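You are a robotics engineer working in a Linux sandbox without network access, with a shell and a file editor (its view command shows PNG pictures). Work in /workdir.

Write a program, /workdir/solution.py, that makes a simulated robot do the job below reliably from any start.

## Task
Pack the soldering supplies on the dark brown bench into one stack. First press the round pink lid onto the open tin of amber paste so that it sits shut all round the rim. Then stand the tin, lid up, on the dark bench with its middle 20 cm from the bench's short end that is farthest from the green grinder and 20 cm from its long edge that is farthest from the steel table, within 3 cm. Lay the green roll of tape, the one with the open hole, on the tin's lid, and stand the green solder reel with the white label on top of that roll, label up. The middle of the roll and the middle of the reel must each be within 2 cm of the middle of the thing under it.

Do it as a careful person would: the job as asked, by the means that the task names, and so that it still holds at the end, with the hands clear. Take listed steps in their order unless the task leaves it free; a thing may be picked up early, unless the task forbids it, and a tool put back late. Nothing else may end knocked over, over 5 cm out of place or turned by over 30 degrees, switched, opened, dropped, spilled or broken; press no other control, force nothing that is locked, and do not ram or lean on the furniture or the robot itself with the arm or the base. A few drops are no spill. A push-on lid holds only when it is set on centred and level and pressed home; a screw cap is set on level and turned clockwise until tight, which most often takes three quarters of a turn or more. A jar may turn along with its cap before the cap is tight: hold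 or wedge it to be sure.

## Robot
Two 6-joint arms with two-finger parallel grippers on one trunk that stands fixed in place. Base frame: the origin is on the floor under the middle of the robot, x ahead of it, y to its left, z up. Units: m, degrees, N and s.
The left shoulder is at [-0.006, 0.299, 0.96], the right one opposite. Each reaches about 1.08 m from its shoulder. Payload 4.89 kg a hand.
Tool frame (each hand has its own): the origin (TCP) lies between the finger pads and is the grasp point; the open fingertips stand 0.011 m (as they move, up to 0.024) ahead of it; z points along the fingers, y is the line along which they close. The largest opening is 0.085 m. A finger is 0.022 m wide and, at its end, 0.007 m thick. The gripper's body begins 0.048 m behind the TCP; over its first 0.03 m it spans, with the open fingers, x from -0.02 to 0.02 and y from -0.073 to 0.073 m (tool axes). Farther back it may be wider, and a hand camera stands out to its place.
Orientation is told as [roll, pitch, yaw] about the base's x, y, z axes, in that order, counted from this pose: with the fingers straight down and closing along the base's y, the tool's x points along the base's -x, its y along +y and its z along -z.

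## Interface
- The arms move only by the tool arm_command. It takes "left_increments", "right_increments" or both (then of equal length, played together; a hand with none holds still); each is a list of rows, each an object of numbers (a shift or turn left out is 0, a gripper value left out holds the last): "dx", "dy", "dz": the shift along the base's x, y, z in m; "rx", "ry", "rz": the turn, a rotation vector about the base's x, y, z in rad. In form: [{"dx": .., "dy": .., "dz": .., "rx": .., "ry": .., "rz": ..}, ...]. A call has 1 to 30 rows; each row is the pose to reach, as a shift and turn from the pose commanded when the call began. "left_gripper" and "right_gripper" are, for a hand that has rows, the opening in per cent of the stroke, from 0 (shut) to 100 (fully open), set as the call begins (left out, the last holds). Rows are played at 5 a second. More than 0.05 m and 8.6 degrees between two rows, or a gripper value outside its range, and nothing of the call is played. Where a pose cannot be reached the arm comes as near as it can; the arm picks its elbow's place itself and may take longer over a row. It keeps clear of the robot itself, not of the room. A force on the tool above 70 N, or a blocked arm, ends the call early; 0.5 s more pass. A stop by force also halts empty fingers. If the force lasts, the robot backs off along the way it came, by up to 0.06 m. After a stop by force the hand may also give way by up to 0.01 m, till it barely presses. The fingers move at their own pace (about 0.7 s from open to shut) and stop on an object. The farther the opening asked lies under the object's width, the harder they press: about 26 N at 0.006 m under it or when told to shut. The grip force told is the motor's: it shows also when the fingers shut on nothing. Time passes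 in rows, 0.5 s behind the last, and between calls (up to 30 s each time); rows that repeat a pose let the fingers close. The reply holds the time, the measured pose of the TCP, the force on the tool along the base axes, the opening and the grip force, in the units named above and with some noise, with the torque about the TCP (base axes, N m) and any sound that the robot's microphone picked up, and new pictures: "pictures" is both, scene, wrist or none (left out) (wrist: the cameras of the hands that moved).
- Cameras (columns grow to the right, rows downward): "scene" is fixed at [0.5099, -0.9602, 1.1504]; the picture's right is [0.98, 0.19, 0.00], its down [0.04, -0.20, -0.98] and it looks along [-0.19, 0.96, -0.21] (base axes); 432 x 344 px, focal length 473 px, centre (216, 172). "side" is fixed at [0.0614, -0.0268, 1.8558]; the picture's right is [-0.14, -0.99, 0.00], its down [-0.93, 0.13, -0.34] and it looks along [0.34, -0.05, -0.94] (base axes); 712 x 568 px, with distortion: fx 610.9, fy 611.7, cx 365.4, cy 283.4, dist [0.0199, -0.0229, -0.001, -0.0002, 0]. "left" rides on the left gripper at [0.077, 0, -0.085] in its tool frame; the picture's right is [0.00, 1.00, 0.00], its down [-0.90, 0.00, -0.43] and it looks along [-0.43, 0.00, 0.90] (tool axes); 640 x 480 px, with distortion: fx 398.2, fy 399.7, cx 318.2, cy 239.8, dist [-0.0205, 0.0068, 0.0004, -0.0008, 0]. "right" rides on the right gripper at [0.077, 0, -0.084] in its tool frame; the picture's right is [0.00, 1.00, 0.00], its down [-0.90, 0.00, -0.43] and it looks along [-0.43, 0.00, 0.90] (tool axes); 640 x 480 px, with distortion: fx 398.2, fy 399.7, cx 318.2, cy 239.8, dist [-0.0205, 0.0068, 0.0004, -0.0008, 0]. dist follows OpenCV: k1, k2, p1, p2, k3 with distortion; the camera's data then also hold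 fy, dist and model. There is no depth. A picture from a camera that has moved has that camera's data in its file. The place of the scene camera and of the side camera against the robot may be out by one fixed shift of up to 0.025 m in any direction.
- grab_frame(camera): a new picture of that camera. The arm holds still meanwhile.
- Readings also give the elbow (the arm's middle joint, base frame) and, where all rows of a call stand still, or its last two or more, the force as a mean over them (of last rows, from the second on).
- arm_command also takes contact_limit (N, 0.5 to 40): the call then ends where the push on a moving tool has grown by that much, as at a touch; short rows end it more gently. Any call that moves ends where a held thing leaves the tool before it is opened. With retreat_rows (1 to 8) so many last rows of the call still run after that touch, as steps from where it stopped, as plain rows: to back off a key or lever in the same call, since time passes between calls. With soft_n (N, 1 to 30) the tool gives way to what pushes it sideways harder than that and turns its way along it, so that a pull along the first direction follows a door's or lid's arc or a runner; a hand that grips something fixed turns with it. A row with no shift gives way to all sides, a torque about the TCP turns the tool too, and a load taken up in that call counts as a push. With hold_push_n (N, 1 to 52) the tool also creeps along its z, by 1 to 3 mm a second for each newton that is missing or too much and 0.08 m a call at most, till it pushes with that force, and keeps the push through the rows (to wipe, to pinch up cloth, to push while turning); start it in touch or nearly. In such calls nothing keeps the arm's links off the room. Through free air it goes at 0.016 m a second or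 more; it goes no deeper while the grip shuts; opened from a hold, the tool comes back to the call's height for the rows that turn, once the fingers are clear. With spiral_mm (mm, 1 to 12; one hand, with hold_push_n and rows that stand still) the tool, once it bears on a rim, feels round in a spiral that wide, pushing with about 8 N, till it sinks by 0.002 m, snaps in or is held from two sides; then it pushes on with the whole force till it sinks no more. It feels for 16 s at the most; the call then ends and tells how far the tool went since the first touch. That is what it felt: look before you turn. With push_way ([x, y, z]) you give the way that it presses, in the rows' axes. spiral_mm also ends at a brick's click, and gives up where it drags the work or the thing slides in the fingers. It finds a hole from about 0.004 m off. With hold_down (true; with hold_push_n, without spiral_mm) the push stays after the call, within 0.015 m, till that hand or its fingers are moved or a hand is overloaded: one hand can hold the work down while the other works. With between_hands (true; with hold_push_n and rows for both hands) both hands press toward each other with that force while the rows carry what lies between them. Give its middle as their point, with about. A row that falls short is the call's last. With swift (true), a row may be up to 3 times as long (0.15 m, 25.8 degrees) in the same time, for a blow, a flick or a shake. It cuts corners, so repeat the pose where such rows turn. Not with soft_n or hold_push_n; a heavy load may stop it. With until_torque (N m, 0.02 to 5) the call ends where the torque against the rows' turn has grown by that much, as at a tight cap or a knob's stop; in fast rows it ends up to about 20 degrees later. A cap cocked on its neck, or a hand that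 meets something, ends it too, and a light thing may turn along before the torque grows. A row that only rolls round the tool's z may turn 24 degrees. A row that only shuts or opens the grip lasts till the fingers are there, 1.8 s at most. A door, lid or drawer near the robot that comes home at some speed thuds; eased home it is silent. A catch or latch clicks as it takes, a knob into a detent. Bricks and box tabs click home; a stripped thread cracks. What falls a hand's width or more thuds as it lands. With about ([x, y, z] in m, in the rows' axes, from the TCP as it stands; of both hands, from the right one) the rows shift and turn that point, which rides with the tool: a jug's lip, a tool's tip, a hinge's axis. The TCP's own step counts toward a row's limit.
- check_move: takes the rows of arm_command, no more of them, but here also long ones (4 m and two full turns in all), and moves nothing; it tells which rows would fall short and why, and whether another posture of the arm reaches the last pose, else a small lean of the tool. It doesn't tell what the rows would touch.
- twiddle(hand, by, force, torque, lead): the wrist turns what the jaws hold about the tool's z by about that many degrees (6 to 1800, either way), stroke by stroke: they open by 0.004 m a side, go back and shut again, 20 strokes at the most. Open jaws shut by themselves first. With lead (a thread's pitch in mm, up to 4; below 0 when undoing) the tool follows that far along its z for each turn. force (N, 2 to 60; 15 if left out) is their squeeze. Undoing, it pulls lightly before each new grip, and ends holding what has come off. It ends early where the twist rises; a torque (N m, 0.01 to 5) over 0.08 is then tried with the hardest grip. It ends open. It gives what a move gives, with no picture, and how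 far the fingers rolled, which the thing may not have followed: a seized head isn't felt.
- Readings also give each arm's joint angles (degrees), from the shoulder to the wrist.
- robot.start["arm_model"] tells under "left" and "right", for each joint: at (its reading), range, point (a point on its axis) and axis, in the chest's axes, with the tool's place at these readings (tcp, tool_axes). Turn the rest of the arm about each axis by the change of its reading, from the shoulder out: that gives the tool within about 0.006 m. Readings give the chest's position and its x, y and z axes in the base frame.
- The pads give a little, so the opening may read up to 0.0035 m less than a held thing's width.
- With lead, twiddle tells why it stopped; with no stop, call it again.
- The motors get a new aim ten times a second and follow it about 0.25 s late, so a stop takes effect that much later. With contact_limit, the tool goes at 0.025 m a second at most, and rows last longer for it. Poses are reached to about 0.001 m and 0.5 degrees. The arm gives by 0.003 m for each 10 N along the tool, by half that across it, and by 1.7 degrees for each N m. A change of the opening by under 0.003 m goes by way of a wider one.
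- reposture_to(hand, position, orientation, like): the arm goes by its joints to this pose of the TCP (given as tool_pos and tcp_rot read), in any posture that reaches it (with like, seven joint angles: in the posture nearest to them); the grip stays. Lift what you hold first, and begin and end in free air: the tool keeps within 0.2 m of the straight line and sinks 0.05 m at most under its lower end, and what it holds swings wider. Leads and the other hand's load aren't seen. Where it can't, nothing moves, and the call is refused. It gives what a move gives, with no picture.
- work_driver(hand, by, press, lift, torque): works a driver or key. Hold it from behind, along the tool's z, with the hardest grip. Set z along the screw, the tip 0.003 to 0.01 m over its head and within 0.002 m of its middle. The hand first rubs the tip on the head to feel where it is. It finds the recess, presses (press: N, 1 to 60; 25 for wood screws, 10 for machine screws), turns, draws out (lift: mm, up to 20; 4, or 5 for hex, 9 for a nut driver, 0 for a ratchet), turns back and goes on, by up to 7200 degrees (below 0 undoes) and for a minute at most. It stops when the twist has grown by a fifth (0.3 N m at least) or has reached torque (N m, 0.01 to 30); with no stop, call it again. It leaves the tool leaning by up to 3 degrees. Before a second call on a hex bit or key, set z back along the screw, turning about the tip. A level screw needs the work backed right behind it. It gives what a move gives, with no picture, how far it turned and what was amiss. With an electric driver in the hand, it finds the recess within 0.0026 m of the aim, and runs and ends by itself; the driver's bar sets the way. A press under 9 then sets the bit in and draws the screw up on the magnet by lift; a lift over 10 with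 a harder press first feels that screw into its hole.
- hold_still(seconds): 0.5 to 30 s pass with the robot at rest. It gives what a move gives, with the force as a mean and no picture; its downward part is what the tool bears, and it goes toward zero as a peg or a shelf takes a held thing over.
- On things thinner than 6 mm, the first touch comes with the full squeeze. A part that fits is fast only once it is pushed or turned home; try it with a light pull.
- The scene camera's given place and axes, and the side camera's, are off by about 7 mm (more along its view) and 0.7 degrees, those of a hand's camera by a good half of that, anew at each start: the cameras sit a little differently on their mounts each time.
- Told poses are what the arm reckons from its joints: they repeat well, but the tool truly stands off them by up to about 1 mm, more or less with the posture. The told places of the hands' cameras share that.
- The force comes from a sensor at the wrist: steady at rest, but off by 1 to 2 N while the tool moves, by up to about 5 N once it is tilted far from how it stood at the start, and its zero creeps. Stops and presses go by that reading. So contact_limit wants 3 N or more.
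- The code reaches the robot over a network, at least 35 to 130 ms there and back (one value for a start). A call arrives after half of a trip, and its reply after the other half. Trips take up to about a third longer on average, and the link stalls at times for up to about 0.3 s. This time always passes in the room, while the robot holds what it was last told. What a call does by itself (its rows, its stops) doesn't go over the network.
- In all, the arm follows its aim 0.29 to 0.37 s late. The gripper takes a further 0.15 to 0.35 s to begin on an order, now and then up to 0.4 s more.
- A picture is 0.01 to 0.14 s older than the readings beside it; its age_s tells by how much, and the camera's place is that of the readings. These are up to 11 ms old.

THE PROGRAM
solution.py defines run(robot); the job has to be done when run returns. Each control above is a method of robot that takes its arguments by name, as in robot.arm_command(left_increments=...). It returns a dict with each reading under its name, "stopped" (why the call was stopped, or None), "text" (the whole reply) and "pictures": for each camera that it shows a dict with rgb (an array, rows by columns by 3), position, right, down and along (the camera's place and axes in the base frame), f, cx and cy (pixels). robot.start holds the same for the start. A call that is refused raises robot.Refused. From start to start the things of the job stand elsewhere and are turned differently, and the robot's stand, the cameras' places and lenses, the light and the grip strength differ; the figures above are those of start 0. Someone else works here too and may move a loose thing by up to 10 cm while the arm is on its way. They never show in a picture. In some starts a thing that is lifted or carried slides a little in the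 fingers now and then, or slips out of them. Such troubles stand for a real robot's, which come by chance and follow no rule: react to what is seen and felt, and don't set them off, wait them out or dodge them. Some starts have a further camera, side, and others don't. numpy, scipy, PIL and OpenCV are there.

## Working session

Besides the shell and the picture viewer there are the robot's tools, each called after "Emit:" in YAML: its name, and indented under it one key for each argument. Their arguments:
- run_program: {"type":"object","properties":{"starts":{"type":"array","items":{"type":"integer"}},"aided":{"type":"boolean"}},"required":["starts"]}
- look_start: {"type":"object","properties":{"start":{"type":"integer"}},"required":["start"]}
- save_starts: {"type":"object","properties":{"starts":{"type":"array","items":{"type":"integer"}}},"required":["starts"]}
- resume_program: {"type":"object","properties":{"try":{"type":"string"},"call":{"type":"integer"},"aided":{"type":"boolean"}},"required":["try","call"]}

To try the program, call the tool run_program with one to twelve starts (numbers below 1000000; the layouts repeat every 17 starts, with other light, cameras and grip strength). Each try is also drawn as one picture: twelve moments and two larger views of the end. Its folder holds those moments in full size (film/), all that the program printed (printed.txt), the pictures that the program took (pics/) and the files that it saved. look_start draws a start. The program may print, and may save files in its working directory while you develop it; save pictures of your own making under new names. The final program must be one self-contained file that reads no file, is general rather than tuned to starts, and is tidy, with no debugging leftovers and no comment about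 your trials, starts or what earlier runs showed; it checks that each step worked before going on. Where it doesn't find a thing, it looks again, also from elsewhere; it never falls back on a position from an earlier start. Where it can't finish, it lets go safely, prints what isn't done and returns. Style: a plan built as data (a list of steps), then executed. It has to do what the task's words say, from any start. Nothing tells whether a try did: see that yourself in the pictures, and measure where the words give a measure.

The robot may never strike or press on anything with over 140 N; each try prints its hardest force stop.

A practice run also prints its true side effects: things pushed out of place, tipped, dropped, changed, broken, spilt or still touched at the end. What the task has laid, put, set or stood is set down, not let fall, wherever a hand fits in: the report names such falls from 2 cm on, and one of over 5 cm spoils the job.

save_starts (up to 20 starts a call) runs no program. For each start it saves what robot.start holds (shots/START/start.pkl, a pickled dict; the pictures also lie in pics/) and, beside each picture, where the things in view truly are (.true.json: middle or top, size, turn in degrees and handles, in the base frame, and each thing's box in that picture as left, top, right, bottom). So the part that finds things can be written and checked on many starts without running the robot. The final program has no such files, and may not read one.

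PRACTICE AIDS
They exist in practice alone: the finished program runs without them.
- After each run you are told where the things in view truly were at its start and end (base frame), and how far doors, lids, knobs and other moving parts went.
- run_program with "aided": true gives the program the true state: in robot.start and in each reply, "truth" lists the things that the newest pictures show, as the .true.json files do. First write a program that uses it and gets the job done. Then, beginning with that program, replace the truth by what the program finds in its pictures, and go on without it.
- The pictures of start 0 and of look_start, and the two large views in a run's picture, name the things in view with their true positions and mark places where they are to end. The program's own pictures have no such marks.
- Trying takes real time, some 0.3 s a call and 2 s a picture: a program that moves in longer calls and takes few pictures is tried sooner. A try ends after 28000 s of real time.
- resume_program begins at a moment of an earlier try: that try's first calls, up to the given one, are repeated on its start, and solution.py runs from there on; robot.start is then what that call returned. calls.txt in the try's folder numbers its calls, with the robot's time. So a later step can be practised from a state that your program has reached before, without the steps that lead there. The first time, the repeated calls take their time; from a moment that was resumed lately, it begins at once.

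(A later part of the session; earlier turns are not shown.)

```bash
cd /workdir && sed -n 420,860p solution.py
```

```text
        self.inward = None  # from the corner: away from the short end, away from the long edge
        self.clutter = np.zeros(MAP.shape[:2], bool)
        self.slant = np.full(MAP.shape[:2], np.inf)  # of the view that showed each cell

    @property
    def surface(self):
        """Which cells lie inside the two edges that meet at the corner."""
        if self.corner is None:
            return np.ones(MAP.shape[:2], bool)
        return ((MAP - self.corner) @ self.inward.T).min(-1) > 0.012

    def paint(self, view):
        """Note what is not bare bench, where this view shows it steeply or better than before."""
        values, seen = view.sample(view.balanced, at_height(MAP, self.z))
        shade = np.log(cv2.GaussianBlur(values, (0, 0), 0.7) + 0.05)
        coded = np.clip(shade * 60 + 128, 0, 255).astype(np.uint8)
        detail = cv2.absdiff(coded, cv2.medianBlur(coded, 15)).max(-1) / 60
        red, green, blue = np.moveaxis(shade, -1, 0)
        odd = (detail > 0.25) | (green > 0.7)
        odd |= (abs(red - green) > 0.25) | (abs(blue - green) > 0.3)
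        odd = cv2.morphologyEx((odd & seen).astype(np.uint8), cv2.MORPH_CLOSE, ring(0, 0.008))
        slant = map_distance(view.pos) / (view.pos[2] - self.z)
        better = ndimage.binary_erosion(seen, iterations=3) & (slant < np.maximum(self.slant, 0.5))
        self.clutter[better] = odd[better]
        self.slant[better] = slant[better]

    def find_corner(self, view):
        """Seek the corner from which the tin's spot is measured; tell whether the view has it.

        The grinder stands at the far end, so the short end is the one by the robot. The steel
        table adjoins one long edge, so the other is the one with bare floor beyond it.
        """
        values, seen = view.sample(view.balanced, at_height(MAP, self.z))
        red, green, blue = np.moveaxis(np.log(cv2.GaussianBlur(values, (0, 0), 0.8) + 0.05), -1, 0)
        bare = seen & (abs(green) < 0.55) & (abs(red - green) < 0.2) & (abs(blue - green) < 0.25)

        def edge(outward, or_dark):
            def step(layer, cells):
                return np.roll(layer, -cells * np.array(outward), (0, 1))
            beyond = step(red - green, 2) - step(red - green, -2) > 0.22
            if or_dark:
                beyond |= step(green, 2) - step(green, -2) < -0.4
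            return MAP[beyond & step(seen, 2) & step(bare, -2) & step(bare, -6)]

        def line(points, normal):
            offsets = np.sort(points @ normal)
            counts = np.searchsorted(offsets, offsets + 0.008) - np.arange(len(offsets))
            if not len(offsets):
                return 0, 0.0
            first = counts.argmax()
            return counts[first], offsets[first:first + counts[first]].mean()

        end, best = edge((-1, 0), True), 0
        for side in (-1, 1):
            long_edge = edge((0, side), False)
            for angle in np.arange(-15, 15.1, 0.5):
                inward = heading(np.array([angle, angle - 90 * side]))
                across = line(end, inward[0])
                along = line(long_edge[long_edge @ inward[0] > across[1]], inward[1])
                counts, offsets = zip(across, along)
                if min(counts) > 130 and sum(counts) > best:
                    best, self.corner, self.inward = sum(counts), offsets @ inward, inward
        return best > 0


# ---------------------------------------------------------------- moving

class Arm:
    """One arm, with its gripper and its camera."""

    def __init__(self, robot, name, readings):
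        self.robot, self.name = robot, name
        self.readings = readings  # the newest of each reading, shared by both arms
        self.side = 1 if name == "left" else -1
        self.mount = None         # of the camera, once it is calibrated
        self.heard_snap = False

    @property
    def pose(self):
        return np.r_[self.readings[f"{self.name}_tool_pos"], self.readings[f"{self.name}_tcp_rot"]]

    @property
    def opening(self):
        return self.readings[f"{self.name}_grip_width"]

    @property
    def squeezes(self):
        return self.readings[f"{self.name}_finger_force"] > 4

    def grips(self, kind):
        """Whether the fingers press on something as wide as the thing."""
        return self.squeezes and -0.006 < self.opening - 2 * kind.radius < 0.003

    def rows(self, poses):
        here = self.pose
        turns = Rotation.from_matrix([axes_of(pose) @ axes_of(here).T for pose in poses])
        steps = np.c_[np.array(poses)[:, :3] - here[:3], turns.as_rotvec()]
        return [dict(zip(("dx", "dy", "dz", "rx", "ry", "rz"), step)) for step in steps.tolist()]

    def command(self, rows, **options):
        reply = self.robot.arm_command(**{f"{self.name}_increments": rows}, **options)
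        self.readings.update(reply)
        self.heard_snap |= "snap" in reply["text"]
        return reply

    def can_pass(self, *corners):
        """Whether the hand can go from where it is through these poses."""
        poses = between(self.pose, corners, step=0.3, turn=60)
        reply = self.robot.check_move(**{f"{self.name}_increments": self.rows(poses)})
        return "fall short" not in reply["text"]

    def move(self, *corners, step=0.045, **options):
        """Go straight from pose to pose, at most step a row; return the last reply."""
        poses = between(self.pose, corners, step)
        for first in range(0, len(poses), 30):
            reply = self.command(self.rows(poses[first:first + 30]), **options)
            if reply["stopped"]:
                break
        return reply

    def go(self, *corners, within=0.005, **options):
        """Move through free air, and mend the aim till x and y are within that distance."""
        for _ in range(6):
            stopped = self.move(*corners, **options)["stopped"]
            if stopped:
                raise Setback(f"the {self.name} arm was stopped: {stopped}")
            off = (self.pose - corners[-1])[:3]
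            if norm(off[:2]) < within and abs(off[2]) < 0.005:
                return
            corners = corners[-1:]
        if norm(off) > 0.003:
            raise Setback(f"the {self.name} hand did not get where it was sent")

    def feel_down(self, z, force=4.0, step=0.001):
        """Lower the TCP toward height z till it meets that force; return the last reply."""
        pose = self.pose
        return self.move(raised(pose, z - pose[2]), step=step, contact_limit=force)

    def set_opening(self, width):
        percent = float(np.clip(100 * width / STROKE, 0, 100))
        return self.command([{"dz": 0.0}] * 4, **{f"{self.name}_gripper": percent})

    def view(self, bench_z):
        reply = self.robot.grab_frame(camera=self.name)
        self.readings.update(reply)
        return View(reply["pictures"][self.name], self.pose, self.opening, bench_z, self.mount)


@dataclass
class Load:
    """A thing in the hand: its top, its normal and the way its wire points, in the tool frame."""
    kind: Kind
    top: np.ndarray
    normal: np.ndarray
    wire: np.ndarray

    def disc(self, pose):
        """Where the thing is with the hand at that pose."""
        return Disc(pose[:3] + axes_of(pose) @ self.top, axes_of(pose) @ self.normal)

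    def pose_for(self, foot, yaw):
        """The pose of the hand that has the thing level, with the middle of its foot there."""
        axes = axes_of(np.r_[foot, 0, 0, yaw])
        righting, _ = Rotation.align_vectors([UP], [axes @ self.normal])
        axes = righting.as_matrix() @ axes
        return np.r_[foot + self.kind.height * UP - axes @ self.top,
                     Rotation.from_matrix(axes @ HAND_DOWN).as_euler("xyz", degrees=True)]


# ---------------------------------------------------------------- the work

TRAVEL_HEIGHT = 0.11   # of an empty hand's TCP over the bench, at the least
CARRY_HEIGHT = 0.04    # of a carried thing's foot: over the other supplies, yet no long fall
CARRY_STEP = 0.02      # from row to row, with a thing in the hand
LOAD_ROOM = 0.066      # the radius that a load needs, with the fingers round it
YAWS = np.arange(-120, 121, 5)  # that the wrists allow anywhere over the bench
LOOKOUTS = ((0.42, 0.2), (0.62, 0.2), (0.62, -0.12), (0.42, -0.12))  # y toward the arm's side

# Shifts of a route's halfway pose that are tried for getting round things.
DETOURS = 0.04 * np.array([(x, y, 0, 0, 0, 0) for x in range(-4, 5) for y in range(-4, 5)])

# Views that calibrate a camera: the thing's top in the tool frame, and the hand's yaw and pitch.
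CALIBRATION_VIEWS = (((0.02, 0, 0.20), 0, 0), ((0, 0.07, 0.18), -80, 0), ((0.02, 0, 0.10), -80, 0),
                     ((0, 0, 0.12), 0, 20), ((0.02, 0, 0.10), 90, 0), ((0, -0.07, 0.18), 90, 0))


class Job:
    """What is known of the things, and the skills that the plan's steps are made of."""

    def __init__(self, robot):
        readings = dict(robot.start)
        self.arm, self.idle = Arm(robot, "left", readings), Arm(robot, "right", readings)
        self.bench = Bench()
        self.places = dict.fromkeys((TIN, LID, TAPE, REEL))  # where each was last seen, or None
        self.wire = np.zeros(2)  # the way in which the reel's loose end points
        self.view = None         # the newest
        self.bumps = []          # poses at which the open fingers met something
        self.load = None
        self.spot = None

    # ------------------------------------------------------------ the two arms

    def over_the_top(self, pose):
        """Corners of a way to the pose that first rises clear of all that is on the bench."""
        here = self.arm.pose
        short = self.bench.z + TRAVEL_HEIGHT - here[2]
        return [raised(here, short), pose] if short > 0.003 else [pose]

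    def travel(self, poses):
        """Take the empty hand to the first of the poses that it can reach, if any."""
        for pose in poses:
            pose = raised(pose, max(0.0, self.bench.z + TRAVEL_HEIGHT - pose[2]))
            if self.arm.can_pass(*self.over_the_top(pose)):
                self.arm.go(*self.over_the_top(pose))
                return True
        return False

    def first_in_reach(self, poses):
        """The first of the poses to which the hand can come down, and from which it can return."""
        for pose in poses:
            way_in = self.over_the_top(raised(pose, 0.1))
            if self.arm.can_pass(*way_in, pose, backed_off(pose, 0.1)):
                return pose
        raise Setback(f"the {self.arm.name} hand cannot get there")

    def park(self):
        self.arm.go(*self.over_the_top(np.r_[0.45, 0.45 * self.arm.side, 1.3, 0, 0, 0]))

    def change_arms(self):
        self.park()
        self.arm, self.idle = self.idle, self.arm

    def reaches(self, place):
        """Whether the working hand has room to work at a place, turned either way."""
        poses = [np.r_[place[:2], self.bench.z + TRAVEL_HEIGHT + 0.06, 0, 0, yaw]
                 for yaw in (-60, 60)]
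        return all(self.arm.can_pass(*self.over_the_top(pose), raised(pose, -0.155))
                   for pose in poses)

    def take_arm_for(self, *places):
        """Make an arm that reaches all the places the working one; tell whether there is one."""
        if all(map(self.reaches, places)):
            return True
        self.change_arms()
        return all(map(self.reaches, places))

    # ------------------------------------------------------------ looking

    def level(self, kind):
        """How high the thing's foot is over the bench."""
        return self.places[kind].top[2] - kind.height - self.bench.z

    def note_shut(self, shut):
        """Go on with the lid and the tin as one thing, or as two."""
        if shut and LID in self.places:
            self.places[SHUT_TIN] = self.places.pop(LID)
            del self.places[TIN]
        elif not shut and SHUT_TIN in self.places:
            self.places.update({LID: self.places.pop(SHUT_TIN), TIN: None})

    def look(self, kinds=None, view=None):
        """Take a picture and note where it shows the things; return those that it shows."""
        view = self.view = view or self.arm.view(self.bench.z)
        levels = (0, SHUT_TIN.height, SHUT_TIN.height + TAPE.height)
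        if not self.bench.z_seen:
            levels = (0, -0.05, 0.05, -0.1)
        found = {kind: view.find(kind, self.bench.z + np.array(levels))
                 for kind in kinds or self.places}
        found = {kind: disc for kind, disc in found.items() if disc}
        self.places.update(found)
        if found and not self.bench.z_seen:
            self.bench.z += min(map(self.level, found))
            self.bench.z_seen = True
        wire = view.wire_direction(found[REEL]) if REEL in found else None
        if wire is not None:
            self.wire = wire
        if self.bench.z_seen and not self.load:
            for kind, disc in self.places.items():
                view = view.without(kind, disc, self.wire) if disc else view
            self.bench.paint(view)
        return found

    def look_down_on(self, xy, distance=0.28):
        """Look at a place from as straight above as the arm allows; None if it can't."""
        point = at_height(xy, self.bench.z)
        poses = (pose_with(point, CAMERA + distance * share * CAMERA_AIM, yaw, pitch)
                 for share, pitch in ((1, 25), (0.85, 20), (0.85, 10), (0.85, 0), (0.7, 0))
                 for yaw in (0, -60 * self.arm.side))
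        return self.look() if self.travel(poses) else None

    def sweep(self):
        """Look over the whole bench, then again with the other hand; yield what each look finds."""
        for _ in range(2):
            for x, y in LOOKOUTS:
                found = self.look_down_on((x, y * self.arm.side), 0.55)
                if found is not None:
                    yield found
            self.change_arms()

    def survey(self):
        """Clear one arm away, and look till the bench and all the things are known."""
        self.change_arms()
        for count, _ in enumerate(self.sweep(), 1):
            if self.bench.corner is None and self.bench.z_seen:
                self.bench.find_corner(self.view)
            if count >= len(LOOKOUTS) and all(self.places.values()):
                return

    def seen_in_place(self, kind):
        """Whether a look down on the thing's last known place shows it, from near or higher up."""
        return bool(self.places[kind]) and any(
            kind in (self.look_down_on(self.places[kind].xy, distance) or ())
            for distance in (0.28, 0.42))

    def locate(self, kind):
        """Look closely at a thing where it was last seen, and search for it if it is gone."""
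        if not self.seen_in_place(kind) and not any(
                kind in found and self.seen_in_place(kind) for found in self.sweep()):
            self.places[kind] = None
            if kind is REEL:
                self.right_reel()
            raise Setback(f"the {kind.name} was not found upright")
        if norm(self.view.pos - self.places[kind].top) > 0.3:
            self.look_down_on(self.places[kind].xy)
        if kind is SHUT_TIN and self.arm.mount is not None and self.level(kind) < -0.012:
            self.note_shut(False)
            raise Setback("the lid has come off")
        return self.places[kind]

    def calibrate(self, kind):
        """Find how the camera truly sits on the hand, from views all round one thing."""
        top, sightings = self.locate(kind).top, []
        for in_tool, yaw, pitch in CALIBRATION_VIEWS:
            poses = (pose_with(top, in_tool, yaw * share, pitch * share) for share in (1, 0.6))
            if self.travel(poses):
                view = self.arm.view(self.bench.z)
                disc = view.find(kind, [top[2] - kind.height])
                if disc and norm(disc.xy - top[:2]) < 0.025:
                    sightings.append((view, disc))
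        fit = fit_mount(kind, sightings) if len(sightings) >= 4 else None
        if fit is None:
            raise Setback(f"the views of the {kind.name} do not agree")
        self.arm.mount, self.places[kind].top = fit
        if self.idle.mount is None:
            self.bench.z += self.level(kind)

    def find_spot(self, from_edges):
        """The place at those distances from the short end and the long edge, seen twice alike."""
        earlier = self.bench.corner
        for _ in self.sweep():
            if self.bench.find_corner(self.view):
                if earlier is not None and norm(self.bench.corner - earlier) < 0.03:
                    return self.bench.corner + np.array(from_edges) @ self.bench.inward
                earlier = self.bench.corner
        raise Setback("the bench's corner cannot be made out")

    def inspect_stack(self):
        """Look at the stack afresh, and forget the place of what is no longer in it."""
        if self.spot is None:
            return
        found = self.look_down_on(self.spot)
        if found is None:
            raise Setback("the hand cannot get a view of the stack")
        for kind in (REEL, TAPE, SHUT_TIN):
            disc = self.places.get(kind)
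            if not disc or kind in found or norm(disc.xy - self.spot) > 0.05:
                continue
            if not any(other in found for other in self.lying_on(kind)):
                self.places[kind] = None
                continue
            # A covered thing is known by what it holds up, and the lid by its rim besides.
            rim = kind is SHUT_TIN and self.view.measure(kind, disc.top, fixed_z=True)
            found[kind] = self.places[kind] = rim or disc

    # ------------------------------------------------------------ room to work

    def heights(self, but):
        """A map layer of how high things stand on the bench, but for one of them."""
        clutter = (self.bench.clutter & self.bench.surface).astype(np.uint8)
        layer = np.zeros(clutter.shape)
        for kind, disc in self.places.items():
            if disc:
                off = map_distance(disc.xy) - kind.radius
                for reach in np.arange(kind.radius, WIRE_REACH, CELL) if kind is REEL else ():
                    off = np.minimum(off, map_distance(disc.xy + reach * self.wire) - CELL)
                clutter[off < 0.004] = 0
                if kind is not but:
                    layer = np.maximum(layer, (off < 0) * (disc.top[2] - self.bench.z))
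        clutter = cv2.morphologyEx(clutter, cv2.MORPH_CLOSE, ring(0, 0.025))
        bulk = cv2.morphologyEx(clutter, cv2.MORPH_OPEN, ring(0, 0.008))
        return np.maximum.reduce([layer, clutter * CORD_HEIGHT, bulk * CLUTTER_HEIGHT])

    def bare_room(self, but):
        """A map layer of the distance from all that is not known to be bare bench."""
        return room_around((self.heights(but) > 0) | ~self.bench.surface | (self.bench.slant > 1))

    def room_by_yaw(self, kind, foot):
        """For each of YAWS, the room around a hand that grips a thing with its foot there."""
        heights = self.heights(but=kind)
        tcp = foot[2] + kind.height + kind.grip - self.bench.z
        gap = min(STROKE / 2, kind.radius + 0.008)
        # Fingers, knuckles and camera: their extent along the heading and across, and underside.
        parts = (((-0.011, 0.011), (gap, gap + 0.011), tcp - 0.018),
                 ((-0.016, 0.016), (gap, gap + 0.028), tcp + 0.018),
                 ((-0.1, -0.055), (0, 0.025), tcp + 0.055))
        room = np.full(len(YAWS), 0.025)
        ahead, left = heading(YAWS)[:, None], heading(YAWS + 90)[:, None]
        for along, across, underside in parts:
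            a, b = np.array([(a, side * b) for a in np.linspace(*along, 5)
                             for b in np.linspace(*across, 4) for side in (-1, 1)]).T[..., None]
            layer = room_around(heights > max(underside, 0.001))
            room = np.minimum(room, on_map(layer, foot[:2] + a * ahead + b * left).min(1))
        return room

    def best_yaws(self, room):
        """The better half of YAWS by their room; of equals, the one nearest the hand's first."""
        return YAWS[np.argsort(2e-5 * abs(YAWS - self.arm.pose[5]) - room)][:len(YAWS) // 2]

    def carry_heights(self):
        """A map layer of the height over the bench at which the load's foot passes safely."""
        heights = cv2.dilate(self.heights(but=self.load.kind), ring(0, LOAD_ROOM))
        return np.maximum(heights + 0.008, CARRY_HEIGHT)

    def free_place(self, kind, near, margin=0.045):
        """A bare place for a thing, not far from near and away from the tin's spot."""
        room = np.minimum(self.bare_room(but=kind), kind.radius + margin)
        if self.spot is not None:
            room = np.minimum(room, map_distance(self.spot) - SHUT_TIN.radius)
        stretch = np.maximum(map_distance(MIDDLE) - 0.15, 0)
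        return map_peak(10 * room - map_distance(near) - 2 * stretch)

    def lying_on(self, kind):
        """The things that rest on a thing."""
        lower = self.places[kind]
        return [other for other, disc in self.places.items()
                if disc and norm(disc.xy - lower.xy) < kind.radius + other.radius - 0.008
                and disc.top[2] > lower.top[2] + other.height / 2]

    def in_the_way(self, kind, foot, base):
        """The things that take up room which a thing needs with its foot there, on the base."""
        return [other for other, disc in self.places.items()
```

```bash
cd /workdir && sed -n 860,1261p solution.py
```

```text
        return [other for other, disc in self.places.items()
                if disc and other not in (kind, base) and disc.top[2] > foot[2] - 0.003
                and norm(disc.xy - foot[:2]) < kind.radius + other.radius + 0.006]

    # ------------------------------------------------------------ picking up

    def grip_pose(self, kind):
        """The pose in which the hand can best grip a thing, where it was last seen."""
        disc = self.places[kind]
        room = self.room_by_yaw(kind, disc.top - kind.height * UP)
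        if kind is REEL and self.wire.any():
            room = np.minimum(room, (kind.radius + 0.008) * abs(heading(YAWS) @ self.wire) - 0.011)
        # The fingers close across a lean, and keep off places at which they met something.
        room -= 0.1 * abs(heading(YAWS + 90) @ disc.normal[:2])
        for bump in self.bumps:
            if norm(bump[:2] - disc.xy) < 0.01:
                room -= 0.03 * (abs(heading(YAWS) @ heading(bump[5])) > 0.85)
        return self.first_in_reach(np.r_[disc.top + kind.grip * UP, 0, 0, yaw]
                                   for yaw in self.best_yaws(room))

    def pick_up(self, kind):
        """Grip a thing from above and lift it."""
        arm, expected = self.arm, self.places[kind]
        if arm.mount is None:
            raise Setback(f"the {kind.name} was found only by the other hand")
        arm.set_opening(2 * kind.radius + 0.016)
        arm.go(*self.over_the_top(raised(self.grip_pose(kind), 0.1)))
        seen = self.look().get(kind)
        if not seen or norm(seen.top - expected.top) > 0.015:
            raise Setback(f"the {kind.name} is not where it was")
        grip = self.grip_pose(kind)
        arm.go(raised(grip, 0.09))
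        arm.go(raised(grip, 0.03), step=0.005, within=0.0008, contact_limit=10)
        self.straddle(kind, grip[2])
        seen = arm.view(self.bench.z).follow(kind, seen)
        if not seen or norm(seen.xy - arm.pose[:2]) > 0.008:
            raise Setback(f"the {kind.name} is not between the fingers")
        self.take_hold(kind, seen)

    def take_hold(self, kind, disc):
        """Close the fingers on the thing between them, and lift it a little."""
        arm, pose = self.arm, self.arm.pose
        arm.set_opening(2 * kind.radius - 0.009)
        if not arm.grips(kind):
            raise Setback(f"the fingers missed the {kind.name}")
        axes, wire = axes_of(pose), at_height(self.wire, 0) * (kind is REEL)
        self.load = Load(kind, (disc.top - pose[:3]) @ axes * [1, 0, 1], disc.normal @ axes,
                         wire @ axes)
        self.haul(raised(arm.pose, 0.012), step=0.004)

    def straddle(self, kind, z):
        """Lower the open fingers beside a thing till the TCP is at z, or just off the bench."""
        arm = self.arm
        flat = z - FINGERTIPS < self.bench.z + 0.006
        if not arm.feel_down(z + 0.008, step=0.004)["stopped"]:
            touched = arm.feel_down(z - 0.007 if flat else z)["stopped"]
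            if touched and arm.pose[2] < z + 0.002:
                arm.move(raised(arm.pose, 0.001))
                return
            if not touched and not flat:
                return
        self.bumps.append(arm.pose)
        raise Setback(f"the fingers met something on the way down to the {kind.name}")

    # ------------------------------------------------------------ carrying

    def haul(self, *corners, step=CARRY_STEP, **options):
        """Move with the load, and notice if it is lost."""
        try:
            self.arm.go(*corners, step=step, **options)
        finally:
            self.check_grip()

    def check_grip(self):
        kind = self.load.kind
        if not self.arm.grips(kind):
            self.part_with_load()
            raise Setback(f"the {kind.name} slipped out of the fingers")

    def part_with_load(self):
        load, self.load = self.load, None
        self.places[load.kind] = load.disc(self.arm.pose)
        if load.kind is REEL:
            self.wire = (axes_of(self.arm.pose) @ load.wire)[:2]

    def route(self, pose):
        """Poses that take the load to the pose: low, round other things or else over them."""
        here = self.arm.pose
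        crowding = 1 + 200 * np.maximum(LOAD_ROOM - self.bare_room(but=self.load.kind), 0)

        def cost(corner):
            return sum(norm((end - corner)[:2]) * on_map(crowding, np.linspace(corner, end)).mean()
                       for end in (here, pose))

        halfway = (here + pose) / 2
        corners = sorted(halfway + DETOURS, key=cost)[:5]
        corner = next((corner for corner in corners if self.arm.can_pass(corner, pose)), halfway)
        poses = np.array([here] + between(here, [corner, pose], CARRY_STEP))
        needed = ndimage.maximum_filter1d(on_map(self.carry_heights(), poses), 3)
        needed += self.bench.z + self.load.kind.height + self.load.top[2]
        poses[:, 2] = np.maximum(poses[:, 2], needed)
        return poses

    def check_load(self):
        """See how the thing sits in the fingers now; return the view without it."""
        view, load = self.arm.view(self.bench.z), self.load
        pose = self.arm.pose
        self.check_grip()
        seen = view.follow(load.kind, load.disc(pose))
        if not seen:
            raise Setback(f"the {load.kind.name} cannot be made out in the fingers")
        load.top, load.normal = (seen.top - pose[:3]) @ axes_of(pose), seen.normal @ axes_of(pose)
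        if load.normal[2] > -math.cos(math.radians(20)):
            raise Setback(f"the {load.kind.name} hangs askew in the fingers")
        return view.without(load.kind, seen)

    # ------------------------------------------------------------ putting down

    def bring_over(self, foot, base=None):
        """Bring the load level and just over a point of the bench, or over the base thing.

        The hand stops first with its camera over that point, to see what is there now.
        """
        load = self.load
        gap = max(0.012, self.bench.z + CARRY_HEIGHT - foot[2])

        def lookout(yaw):
            return load.pose_for(foot + at_height(CAMERA[0] * heading(yaw), gap), yaw)

        stops = foot[:2] + CAMERA[0] * heading(YAWS)
        effort = np.linalg.norm(stops - self.arm.pose[:2], axis=1) / 30
        effort += on_map(self.carry_heights(), stops) / 8
        yaws = self.best_yaws(self.room_by_yaw(load.kind, foot) - effort)
        yaw = next((yaw for yaw in yaws if self.arm.can_pass(
            raised(lookout(yaw), 0.04), load.pose_for(foot, yaw))), None)
        if yaw is None:
            raise Setback(f"the hand cannot bring the {load.kind.name} to its place")
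        self.haul(*self.route(lookout(yaw)))
        found = self.look([kind for kind in self.places if kind is not load.kind],
                          self.check_load())
        if base:
            if base not in found or norm(found[base].top - foot) > 0.012:
                raise Setback(f"the {base.name} is not where it was")
            foot = found[base].top
        if self.in_the_way(load.kind, foot, base):
            raise Setback(f"there is no room for the {load.kind.name}")
        # A loose end draws a thing's middle its way, so the body goes a little the other way.
        foot = foot - 0.004 * at_height(axes_of(self.arm.pose) @ load.wire, 0)
        self.haul(*self.route(load.pose_for(foot + gap * UP, yaw)))
        self.haul(load.pose_for(foot + 0.008 * UP, yaw), step=0.005, contact_limit=6)
        self.check_load()
        self.haul(load.pose_for(foot + 0.006 * UP, yaw), step=0.003,
                  within=0.0004 if load.kind is LID else 0.0015)
        return foot

    def touch_down(self, z):
        """Lower the load till it rests on something, likely at z; return how high its top is."""
        arm = self.arm
        for _ in range(2):
            arm.feel_down(arm.pose[2] - (self.load.disc(arm.pose).top[2] - self.bench.z) - 0.003)
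            self.check_grip()
            top = self.load.disc(arm.pose).top[2]
            if top - self.load.kind.height < z + 0.004:
                break
        return top

    def let_go(self):
        """Open the fingers where they are, if they hold something, and draw back."""
        arm = self.arm
        if arm.squeezes and arm.opening > 0.005:
            arm.set_opening(arm.opening + 0.016)
        if self.load:
            self.part_with_load()
        if arm.pose[2] < self.bench.z + TRAVEL_HEIGHT - 0.01:
            arm.move(backed_off(arm.pose, 0.02), step=0.005)
            arm.move(backed_off(arm.pose, 0.08), step=0.03)
        if arm.opening < STROKE - 0.002:
            arm.set_opening(STROKE)

    def put_on_bench(self):
        """Set the load, if any, down on the bench under it. That also tells if the lid is on."""
        if not self.load:
            return
        kind, top = self.load.kind, self.touch_down(self.bench.z)
        level = self.load.disc(self.arm.pose).tilt < 5
        self.let_go()
        if kind in (LID, SHUT_TIN) and level:
            self.note_shut(abs(top - self.bench.z - SHUT_TIN.height) < 0.008)

    def set_aside(self, kind, near):
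        if not self.take_arm_for(self.places[kind].xy):
            raise Setback(f"no hand reaches the {kind.name}")
        if self.arm.mount is None:
            self.calibrate(kind)
        self.locate(kind)
        self.pick_up(kind)
        self.bring_over(at_height(self.free_place(kind, near), self.bench.z))
        self.put_on_bench()

    def carry_clear(self):
        """Take the load, if there is one, over the nearest bare place."""
        if self.load:
            place = self.free_place(self.load.kind, self.arm.pose)
            self.haul(*self.route(np.r_[place, self.bench.z, self.arm.pose[3:]]))

    def fetch(self, kind, base=None):
        """Pick up a thing and bring it just over the base thing, or else over the tin's spot."""
        def foot():
            return self.places[base].top if base else at_height(self.spot, self.bench.z)

        for thing in filter(None, (kind, base)):
            if not self.places[thing]:
                self.locate(thing)
        for other in self.lying_on(kind):
            self.set_aside(other, self.places[other].xy)
        if not self.take_arm_for(self.places[kind].xy, foot()):
            self.set_aside(kind, MIDDLE)
            raise Setback(f"the {kind.name} has to go from one hand to the other")
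        if self.arm.mount is None:
            self.calibrate(base if base is TIN and not self.lying_on(TIN) else kind)
        self.locate(kind)
        if base and not self.lying_on(base):
            expected = foot()
            if norm(self.locate(base).top - expected) > 0.015:
                raise Setback(f"the {base.name} is not where it was")
        for other in self.in_the_way(kind, foot(), base):
            self.set_aside(other, self.places[other].xy)
            raise Setback(f"the {other.name} was in the way")
        self.pick_up(kind)
        return self.bring_over(foot(), base)

    # ------------------------------------------------------------ a reel that fell over

    def right_reel(self):
        """If the reel is missed because it fell over, give it a turn toward standing."""
        def patch():
            view = self.view.without(replace(TAPE, radius=0.035), self.places[TAPE])
            return view.green_patch(self.bench.z + 0.035)

        if not self.places[TAPE]:
            return
        seen = next(filter(None, (patch() for _ in self.sweep())), None)
        if not seen or not self.take_arm_for(seen[0]):
            return
        for _ in range(2):
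            found = self.look_down_on(seen[0])
            if found is None or REEL in found or not (seen := patch()):
                return
        xy, width, axis = seen
        self.places[REEL] = None
        self.bench.clutter[map_distance(xy) < 0.045] = False
        if width > 0.048:
            # From its head it goes onto its side, with the loose end upward.
            foot = at_height(xy, self.bench.z)
            wire = self.view.wire_direction(Disc(foot + 0.006 * UP, UP))
            self.places[REEL] = Disc(foot + REEL.height * UP, UP)
            self.wire = np.zeros(2) if wire is None else wire
            room = self.room_by_yaw(REEL, foot) + 0.03 * heading(YAWS) @ self.wire
            self.turn_over(UPTURNED_REEL, xy, self.best_yaws(room), 40, (0, -35))
        else:
            # From its side it is leant so far that it sinks onto its foot.
            yaw = axis % 180 - 90
            label_side = self.label_direction(xy, axis) @ heading(yaw + 90)
            self.turn_over(LYING_REEL, xy, [yaw], 0, (45 * round(label_side), 0))

    def label_direction(self, xy, axis):
        """The way in which the label of the lying reel faces, from a slanting look at one end."""
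        yaw = (axis + 90) % 180 - 90
        face = at_height(xy - heading(yaw) * REEL.height / 2, self.bench.z + 0.038)
        if not self.travel([pose_with(face, CAMERA + 0.22 * CAMERA_AIM, yaw, -10)]):
            raise Setback("the hand cannot get a view of the reel's end")
        points = face + np.linspace(-0.01, 0.01)[:, None] * at_height(heading(yaw + 90), 0)
        colours, _ = self.arm.view(self.bench.z).colours(points[None])
        return heading(yaw) if colours["green"].mean() > 0.7 else -heading(yaw)

    def turn_over(self, kind, xy, yaws, pitch, end_lean):
        """Grip the reel with that pitch, and set it down on the bare bench with another lean."""
        arm, disc = self.arm, Disc(at_height(xy, self.bench.z + kind.height), UP)
        grip = self.first_in_reach(np.r_[disc.top + kind.grip * UP, 0, pitch, yaw] for yaw in yaws)
        place = at_height(self.free_place(REEL, xy, margin=0.1), grip[2] + 0.03)
        end = self.first_in_reach(np.r_[place, end_lean, yaw]
                                  for yaw in self.best_yaws(-abs(YAWS - grip[5])))
        arm.set_opening(2 * kind.radius + 0.022)
        arm.go(*self.over_the_top(raised(grip, 0.1)), raised(grip, 0.06))
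        try:
            self.straddle(kind, grip[2])
            self.places[REEL] = None
            self.take_hold(kind, disc)
            self.haul(*self.route(np.r_[place, grip[3:5], end[5]]), end)
            self.touch_down(self.bench.z + kind.height)
        finally:
            self.let_go()
            self.places[REEL] = self.places.pop(kind, None)

    # ------------------------------------------------------------ the steps and their checks

    def press_on(self, thing, onto):
        """Set the lid on the tin and press till it snaps: in the grip, else with shut fingers."""
        self.touch_down(self.fetch(thing, onto)[2])
        snapped = self.press(self.arm.pose[2] - 0.008, force=20, step=0.0005)
        lid = self.locate(thing)
        if abs(self.level(thing) - onto.height) > 0.008 or lid.tilt > 3:
            raise Setback("the lid does not lie level on the tin")
        if not snapped:
            snapped = self.push_down(lid)
        self.note_shut(snapped)
        if not snapped:
            raise Setback("the lid did not snap shut")

    def push_down(self, lid):
        """Press on the lid's middle with the shut fingertips; tell whether it snapped."""
        arm = self.arm
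        arm.set_opening(0)
        arm.go(*self.over_the_top(np.r_[lid.top + 0.1 * UP, 0, 0, 0]))
        arm.go(np.r_[lid.top + 0.032 * UP, 0, 0, 0], step=0.02, within=0.001)
        return self.press(lid.top[2] + 0.01, force=25)

    def press(self, z, **options):
        """Push down toward height z and draw back; tell whether a snap was heard meanwhile."""
        self.arm.heard_snap = False
        self.arm.feel_down(z, **options)
        self.let_go()
        return self.arm.heard_snap

    def is_shut(self, thing, onto):
        return SHUT_TIN in self.places

    def stand_on_spot(self, thing, from_edges):
        if self.spot is None:
            self.spot = self.find_spot(from_edges)
        self.fetch(thing)
        self.put_on_bench()
        self.inspect_stack()

    def is_on_spot(self, thing, from_edges):
        disc = self.places.get(thing)
        return bool(disc and self.spot is not None and norm(disc.xy - self.spot) < 0.02
                    and abs(self.level(thing)) < 0.01)

    def lay_on(self, thing, onto):
        self.touch_down(self.fetch(thing, onto)[2])
        self.let_go()
        self.inspect_stack()

    def lies_on(self, thing, onto):
        upper, lower = self.places.get(thing), self.places.get(onto)
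        return bool(upper and lower and norm(upper.xy - lower.xy) < 0.01 and upper.tilt < 5
                    and abs(upper.top[2] - thing.height - lower.top[2]) < 0.008)
# ---------------------------------------------------------------- the plan

@dataclass(frozen=True)
class Step:
    words: str
    action: Callable
    check: Callable
    thing: Kind
    where: object  # the thing under it, or its distances from the short end and the long edge


PLAN = [
    Step("press the lid onto the tin", Job.press_on, Job.is_shut, LID, TIN),
    Step("stand the tin on its spot", Job.stand_on_spot, Job.is_on_spot, SHUT_TIN, (0.20, 0.20)),
    Step("lay the tape on the lid", Job.lay_on, Job.lies_on, TAPE, SHUT_TIN),
    Step("stand the reel on the tape", Job.lay_on, Job.lies_on, REEL, TAPE),
]
ATTEMPTS = 10  # at each step

# After a setback: set a held thing down in safety, clear the hand, and see what still stands.
RECOVERY = [Job.carry_clear, Job.put_on_bench, Job.let_go, Job.inspect_stack]


def open_steps(job):
    """The steps from the first one whose check fails."""
    done = [step.check(job, step.thing, step.where) for step in PLAN] + [False]
    return PLAN[done.index(False):]


def attempt(action, *arguments):
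    """Carry out an action; tell whether it went through."""
    try:
        action(*arguments)
        return True
    except Exception as trouble:  # also a refused call: the hand must never be left as it is
        print(f"{type(trouble).__name__}: {trouble}")
        return False


def run(robot):
    job, attempts = Job(robot), Counter()
    attempt(job.survey)
    while (steps := open_steps(job)) and attempts[steps[0]] < ATTEMPTS:
        step = steps[0]
        attempts[step] += 1
        print(f"Step: {step.words}")
        if not attempt(step.action, job, step.thing, step.where):
            for action in RECOVERY:
                attempt(action, job)
    attempt(job.park)
    for step in steps:
        print(f"Not done: {step.words}")
    if not steps:
        print("The stack is done.")
```

```bash
cd /workdir && tail -c 200 src/e_job.py | cat -A | tail -3; head -3 src/f_plan.py; ls runs | tail -8; cat runs/025_start4/printed.txt | head -60; ls runs/025_start4
```

```text
ng), self.places.get(onto)$
        return bool(upper and lower and norm(upper.xy - lower.xy) < 0.01 and upper.tilt < 5$
                    and abs(upper.top[2] - thing.height - lower.top[2]) < 0.008)$
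# ---------------------------------------------------------------- the plan

@dataclass(frozen=True)
024_start14
024_start23
025_start1
025_start130
025_start14
025_start2
025_start4
025_start6
inject lid off 5 90
Setback: the lid did not snap shut
Setback: the fingers missed the lid
Setback: the fingers missed the lid
Setback: the fingers missed the lid
inject reel drop 42 90
Setback: the reel slipped out of the fingers
turn over upturned reel
Setback: the reel was not found upright
turn over lying reel
Setback: the reel was not found upright
The stack is done.
calls.txt
film
film.png
heights_015.png
heights_016.png
heights_030.png
heights_031.png
heights_037.png
heights_038.png
heights_044.png
heights_045.png
heights_058.png
heights_059.png
heights_072.png
heights_089.png
heights_094.png
heights_095.png
log.pkl
pics
printed.txt
solution.py
trace.txt
```

```bash
cd /workdir && cat dbg.py | head -80; cat judge.py | head -60; cat summ.py | head -40
```

```text
# ======== development only
import pickle, traceback, time as _time
_LOG=[]; _TR={}; _NAME={'open tin':'flux tin','lid':'flux tin lid','shut tin':'flux tin lid','tape':'insulating tape','reel':'solder reel','upturned reel':'solder reel','lying reel':'solder reel'}
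_F=open('trace.txt','w')
def _p(*a): print(*a,file=_F,flush=True)
def _mm(v): return (np.asarray(v)*1000).round(1).tolist()
def _true(kind):
    t=_TR.get(_NAME[kind.name])
    if not t: return None
    c=np.r_[t['centre'][:2],t['foot_top_z'][1]]
    if kind.name=='reel': c[:2]-=0.016*heading(t['yaw'])
    return c
def _note(r):
    for t in r.get('truth') or []: _TR[t['name']]=t
_view=Arm.view
def view(self,z):
    v=_view(self,z); _note(self.readings)
    _p('  pic',len(_LOG),self.name,self.pose.round(3).tolist())
    pic=dict(self.readings['pictures'][self.name]); pic['rgb']=cv2.imencode('.png',np.asarray(pic['rgb']))[1]
    _LOG.append(dict(pic=pic,pose=self.pose,opening=self.opening,z=z,mount=self.mount,truth=dict(_TR)))
    return v
Arm.view=view
_cmd=Arm.command
def command(self,rows,**o):
    r=_cmd(self,rows,**o)
    extra=[x[:110] for x in r['text'].split('\n') if 'heard' in x or 'reach' in x or 'short' in x]
    _p('    t',r['time'],len(rows),o,np.round(self.pose,4).tolist(),'F',r[self.name+'_force'],'w',self.opening,r[self.name+'_finger_force'],(r['stopped'] or '')[:60],extra or '')
    return r
Arm.command=command
_can=Arm.can_pass
def can_pass(self,*c):
    ok=_can(self,*c)
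    if not ok: _p('    cannot',self.name,np.round(c[-1],3).tolist())
    return ok
Arm.can_pass=can_pass
_look=Job.look
def look(self,*a,**k):
    t=_time.process_time(); f=_look(self,*a,**k)
    _p('   saw',{k.name:(_mm(d.top),round(d.tilt),None if _true(k) is None else _mm(d.top-_true(k))) for k,d in f.items()},'bench',round(self.bench.z,4),round(_time.process_time()-t,1))
    return f
Job.look=look
_cl=Job.check_load
def check_load(self):
    v=_cl(self); _p('   load',_mm(self.load.top),np.degrees(self.load.normal[:2]).round(1).tolist()); return v
Job.check_load=check_load
for _n in ('pick_up','bring_over','touch_down','let_go','set_aside','calibrate','locate','inspect_stack','change_arms','straddle'):
    def _w(f,n):
        def g(self,*a,**k):
            _p(n,[getattr(x,'name',None) or np.round(x,4).tolist() for x in a if x is not None]); r=f(self,*a,**k)
            if n=='pick_up': _p('   load',_mm(self.load.top),np.degrees(self.load.normal[:2]).round(1).tolist())
            if n=='calibrate': _p('   mount',_mm(self.arm.mount),'bench',self.bench.z)
            return r
        return g
    setattr(Job,_n,_w(getattr(Job,_n),_n))
_route=Job.route
def route(self,pose):
    r=_route(self,pose); _p('   route foot heights',np.round((r[:,2]-self.bench.z-self.load.kind.height-self.load.top[2])*1000).astype(int).tolist())
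    cv2.imwrite(f'heights_{len(_LOG):03d}.png',(self.heights(self.load.kind)*3000).clip(0,255).astype(np.uint8)[::-1,::-1]); return r
Job.route=route
_run=run
import builtins
def print(*a,**k):
    if 'file' in k: return builtins.print(*a,**k)
    builtins.print('##',*a,file=_F,flush=True)
    if not str(a[0]).startswith('Step'): builtins.print(str(a[0])[:110])
def run(robot):
    try: _run(robot)
    finally: pickle.dump(_LOG,open('log.pkl','wb'))
_fo=View.follow
def follow(self,kind,disc):
    s=_fo(self,kind,disc); _p('   follow',kind.name,s and (len(s.pixels),round(s.tilt,1),_mm(s.top-disc.top))); return s
View.follow=follow
_gp=View.green_patch
def green_patch(self,z):
    r=_gp(self,z); _p('   patch',r and (_mm(r[0]),_mm(r[1]),round(float(r[2]))),_TR.get('solder reel',{}).get('centre')); return r
View.green_patch=green_patch
_to=Job.turn_over
def turn_over(self,kind,xy,yaws,pitch,end):
import sys,re,numpy as np
import pickle, json, glob, sys, numpy as np, os
for s in [int(a) for a in sys.argv[1:]] or range(17):
    d=pickle.load(open(f'shots/{s}/start.pkl','rb'))
    T={}
    for f in glob.glob(f'shots/{s}/pics/*.true.json'):
        for t in json.load(open(f))['things']: T[t['name']]=t
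    print('==',s,list(d['pictures']),'L',d['left_tool_pos'],d['left_tcp_rot'],'R',d['right_tool_pos'],d['right_tcp_rot'],'chest',d['chest position'], 'scene', d['pictures']['scene']['position'])
    for n,t in sorted(T.items()):
        if 'cord' in n or 'plug' in n: continue
        print('   ',n,t.get('centre',t.get('top')),t.get('size'),t.get('yaw'),t.get('tilt'),t.get('foot_top_z'))
```

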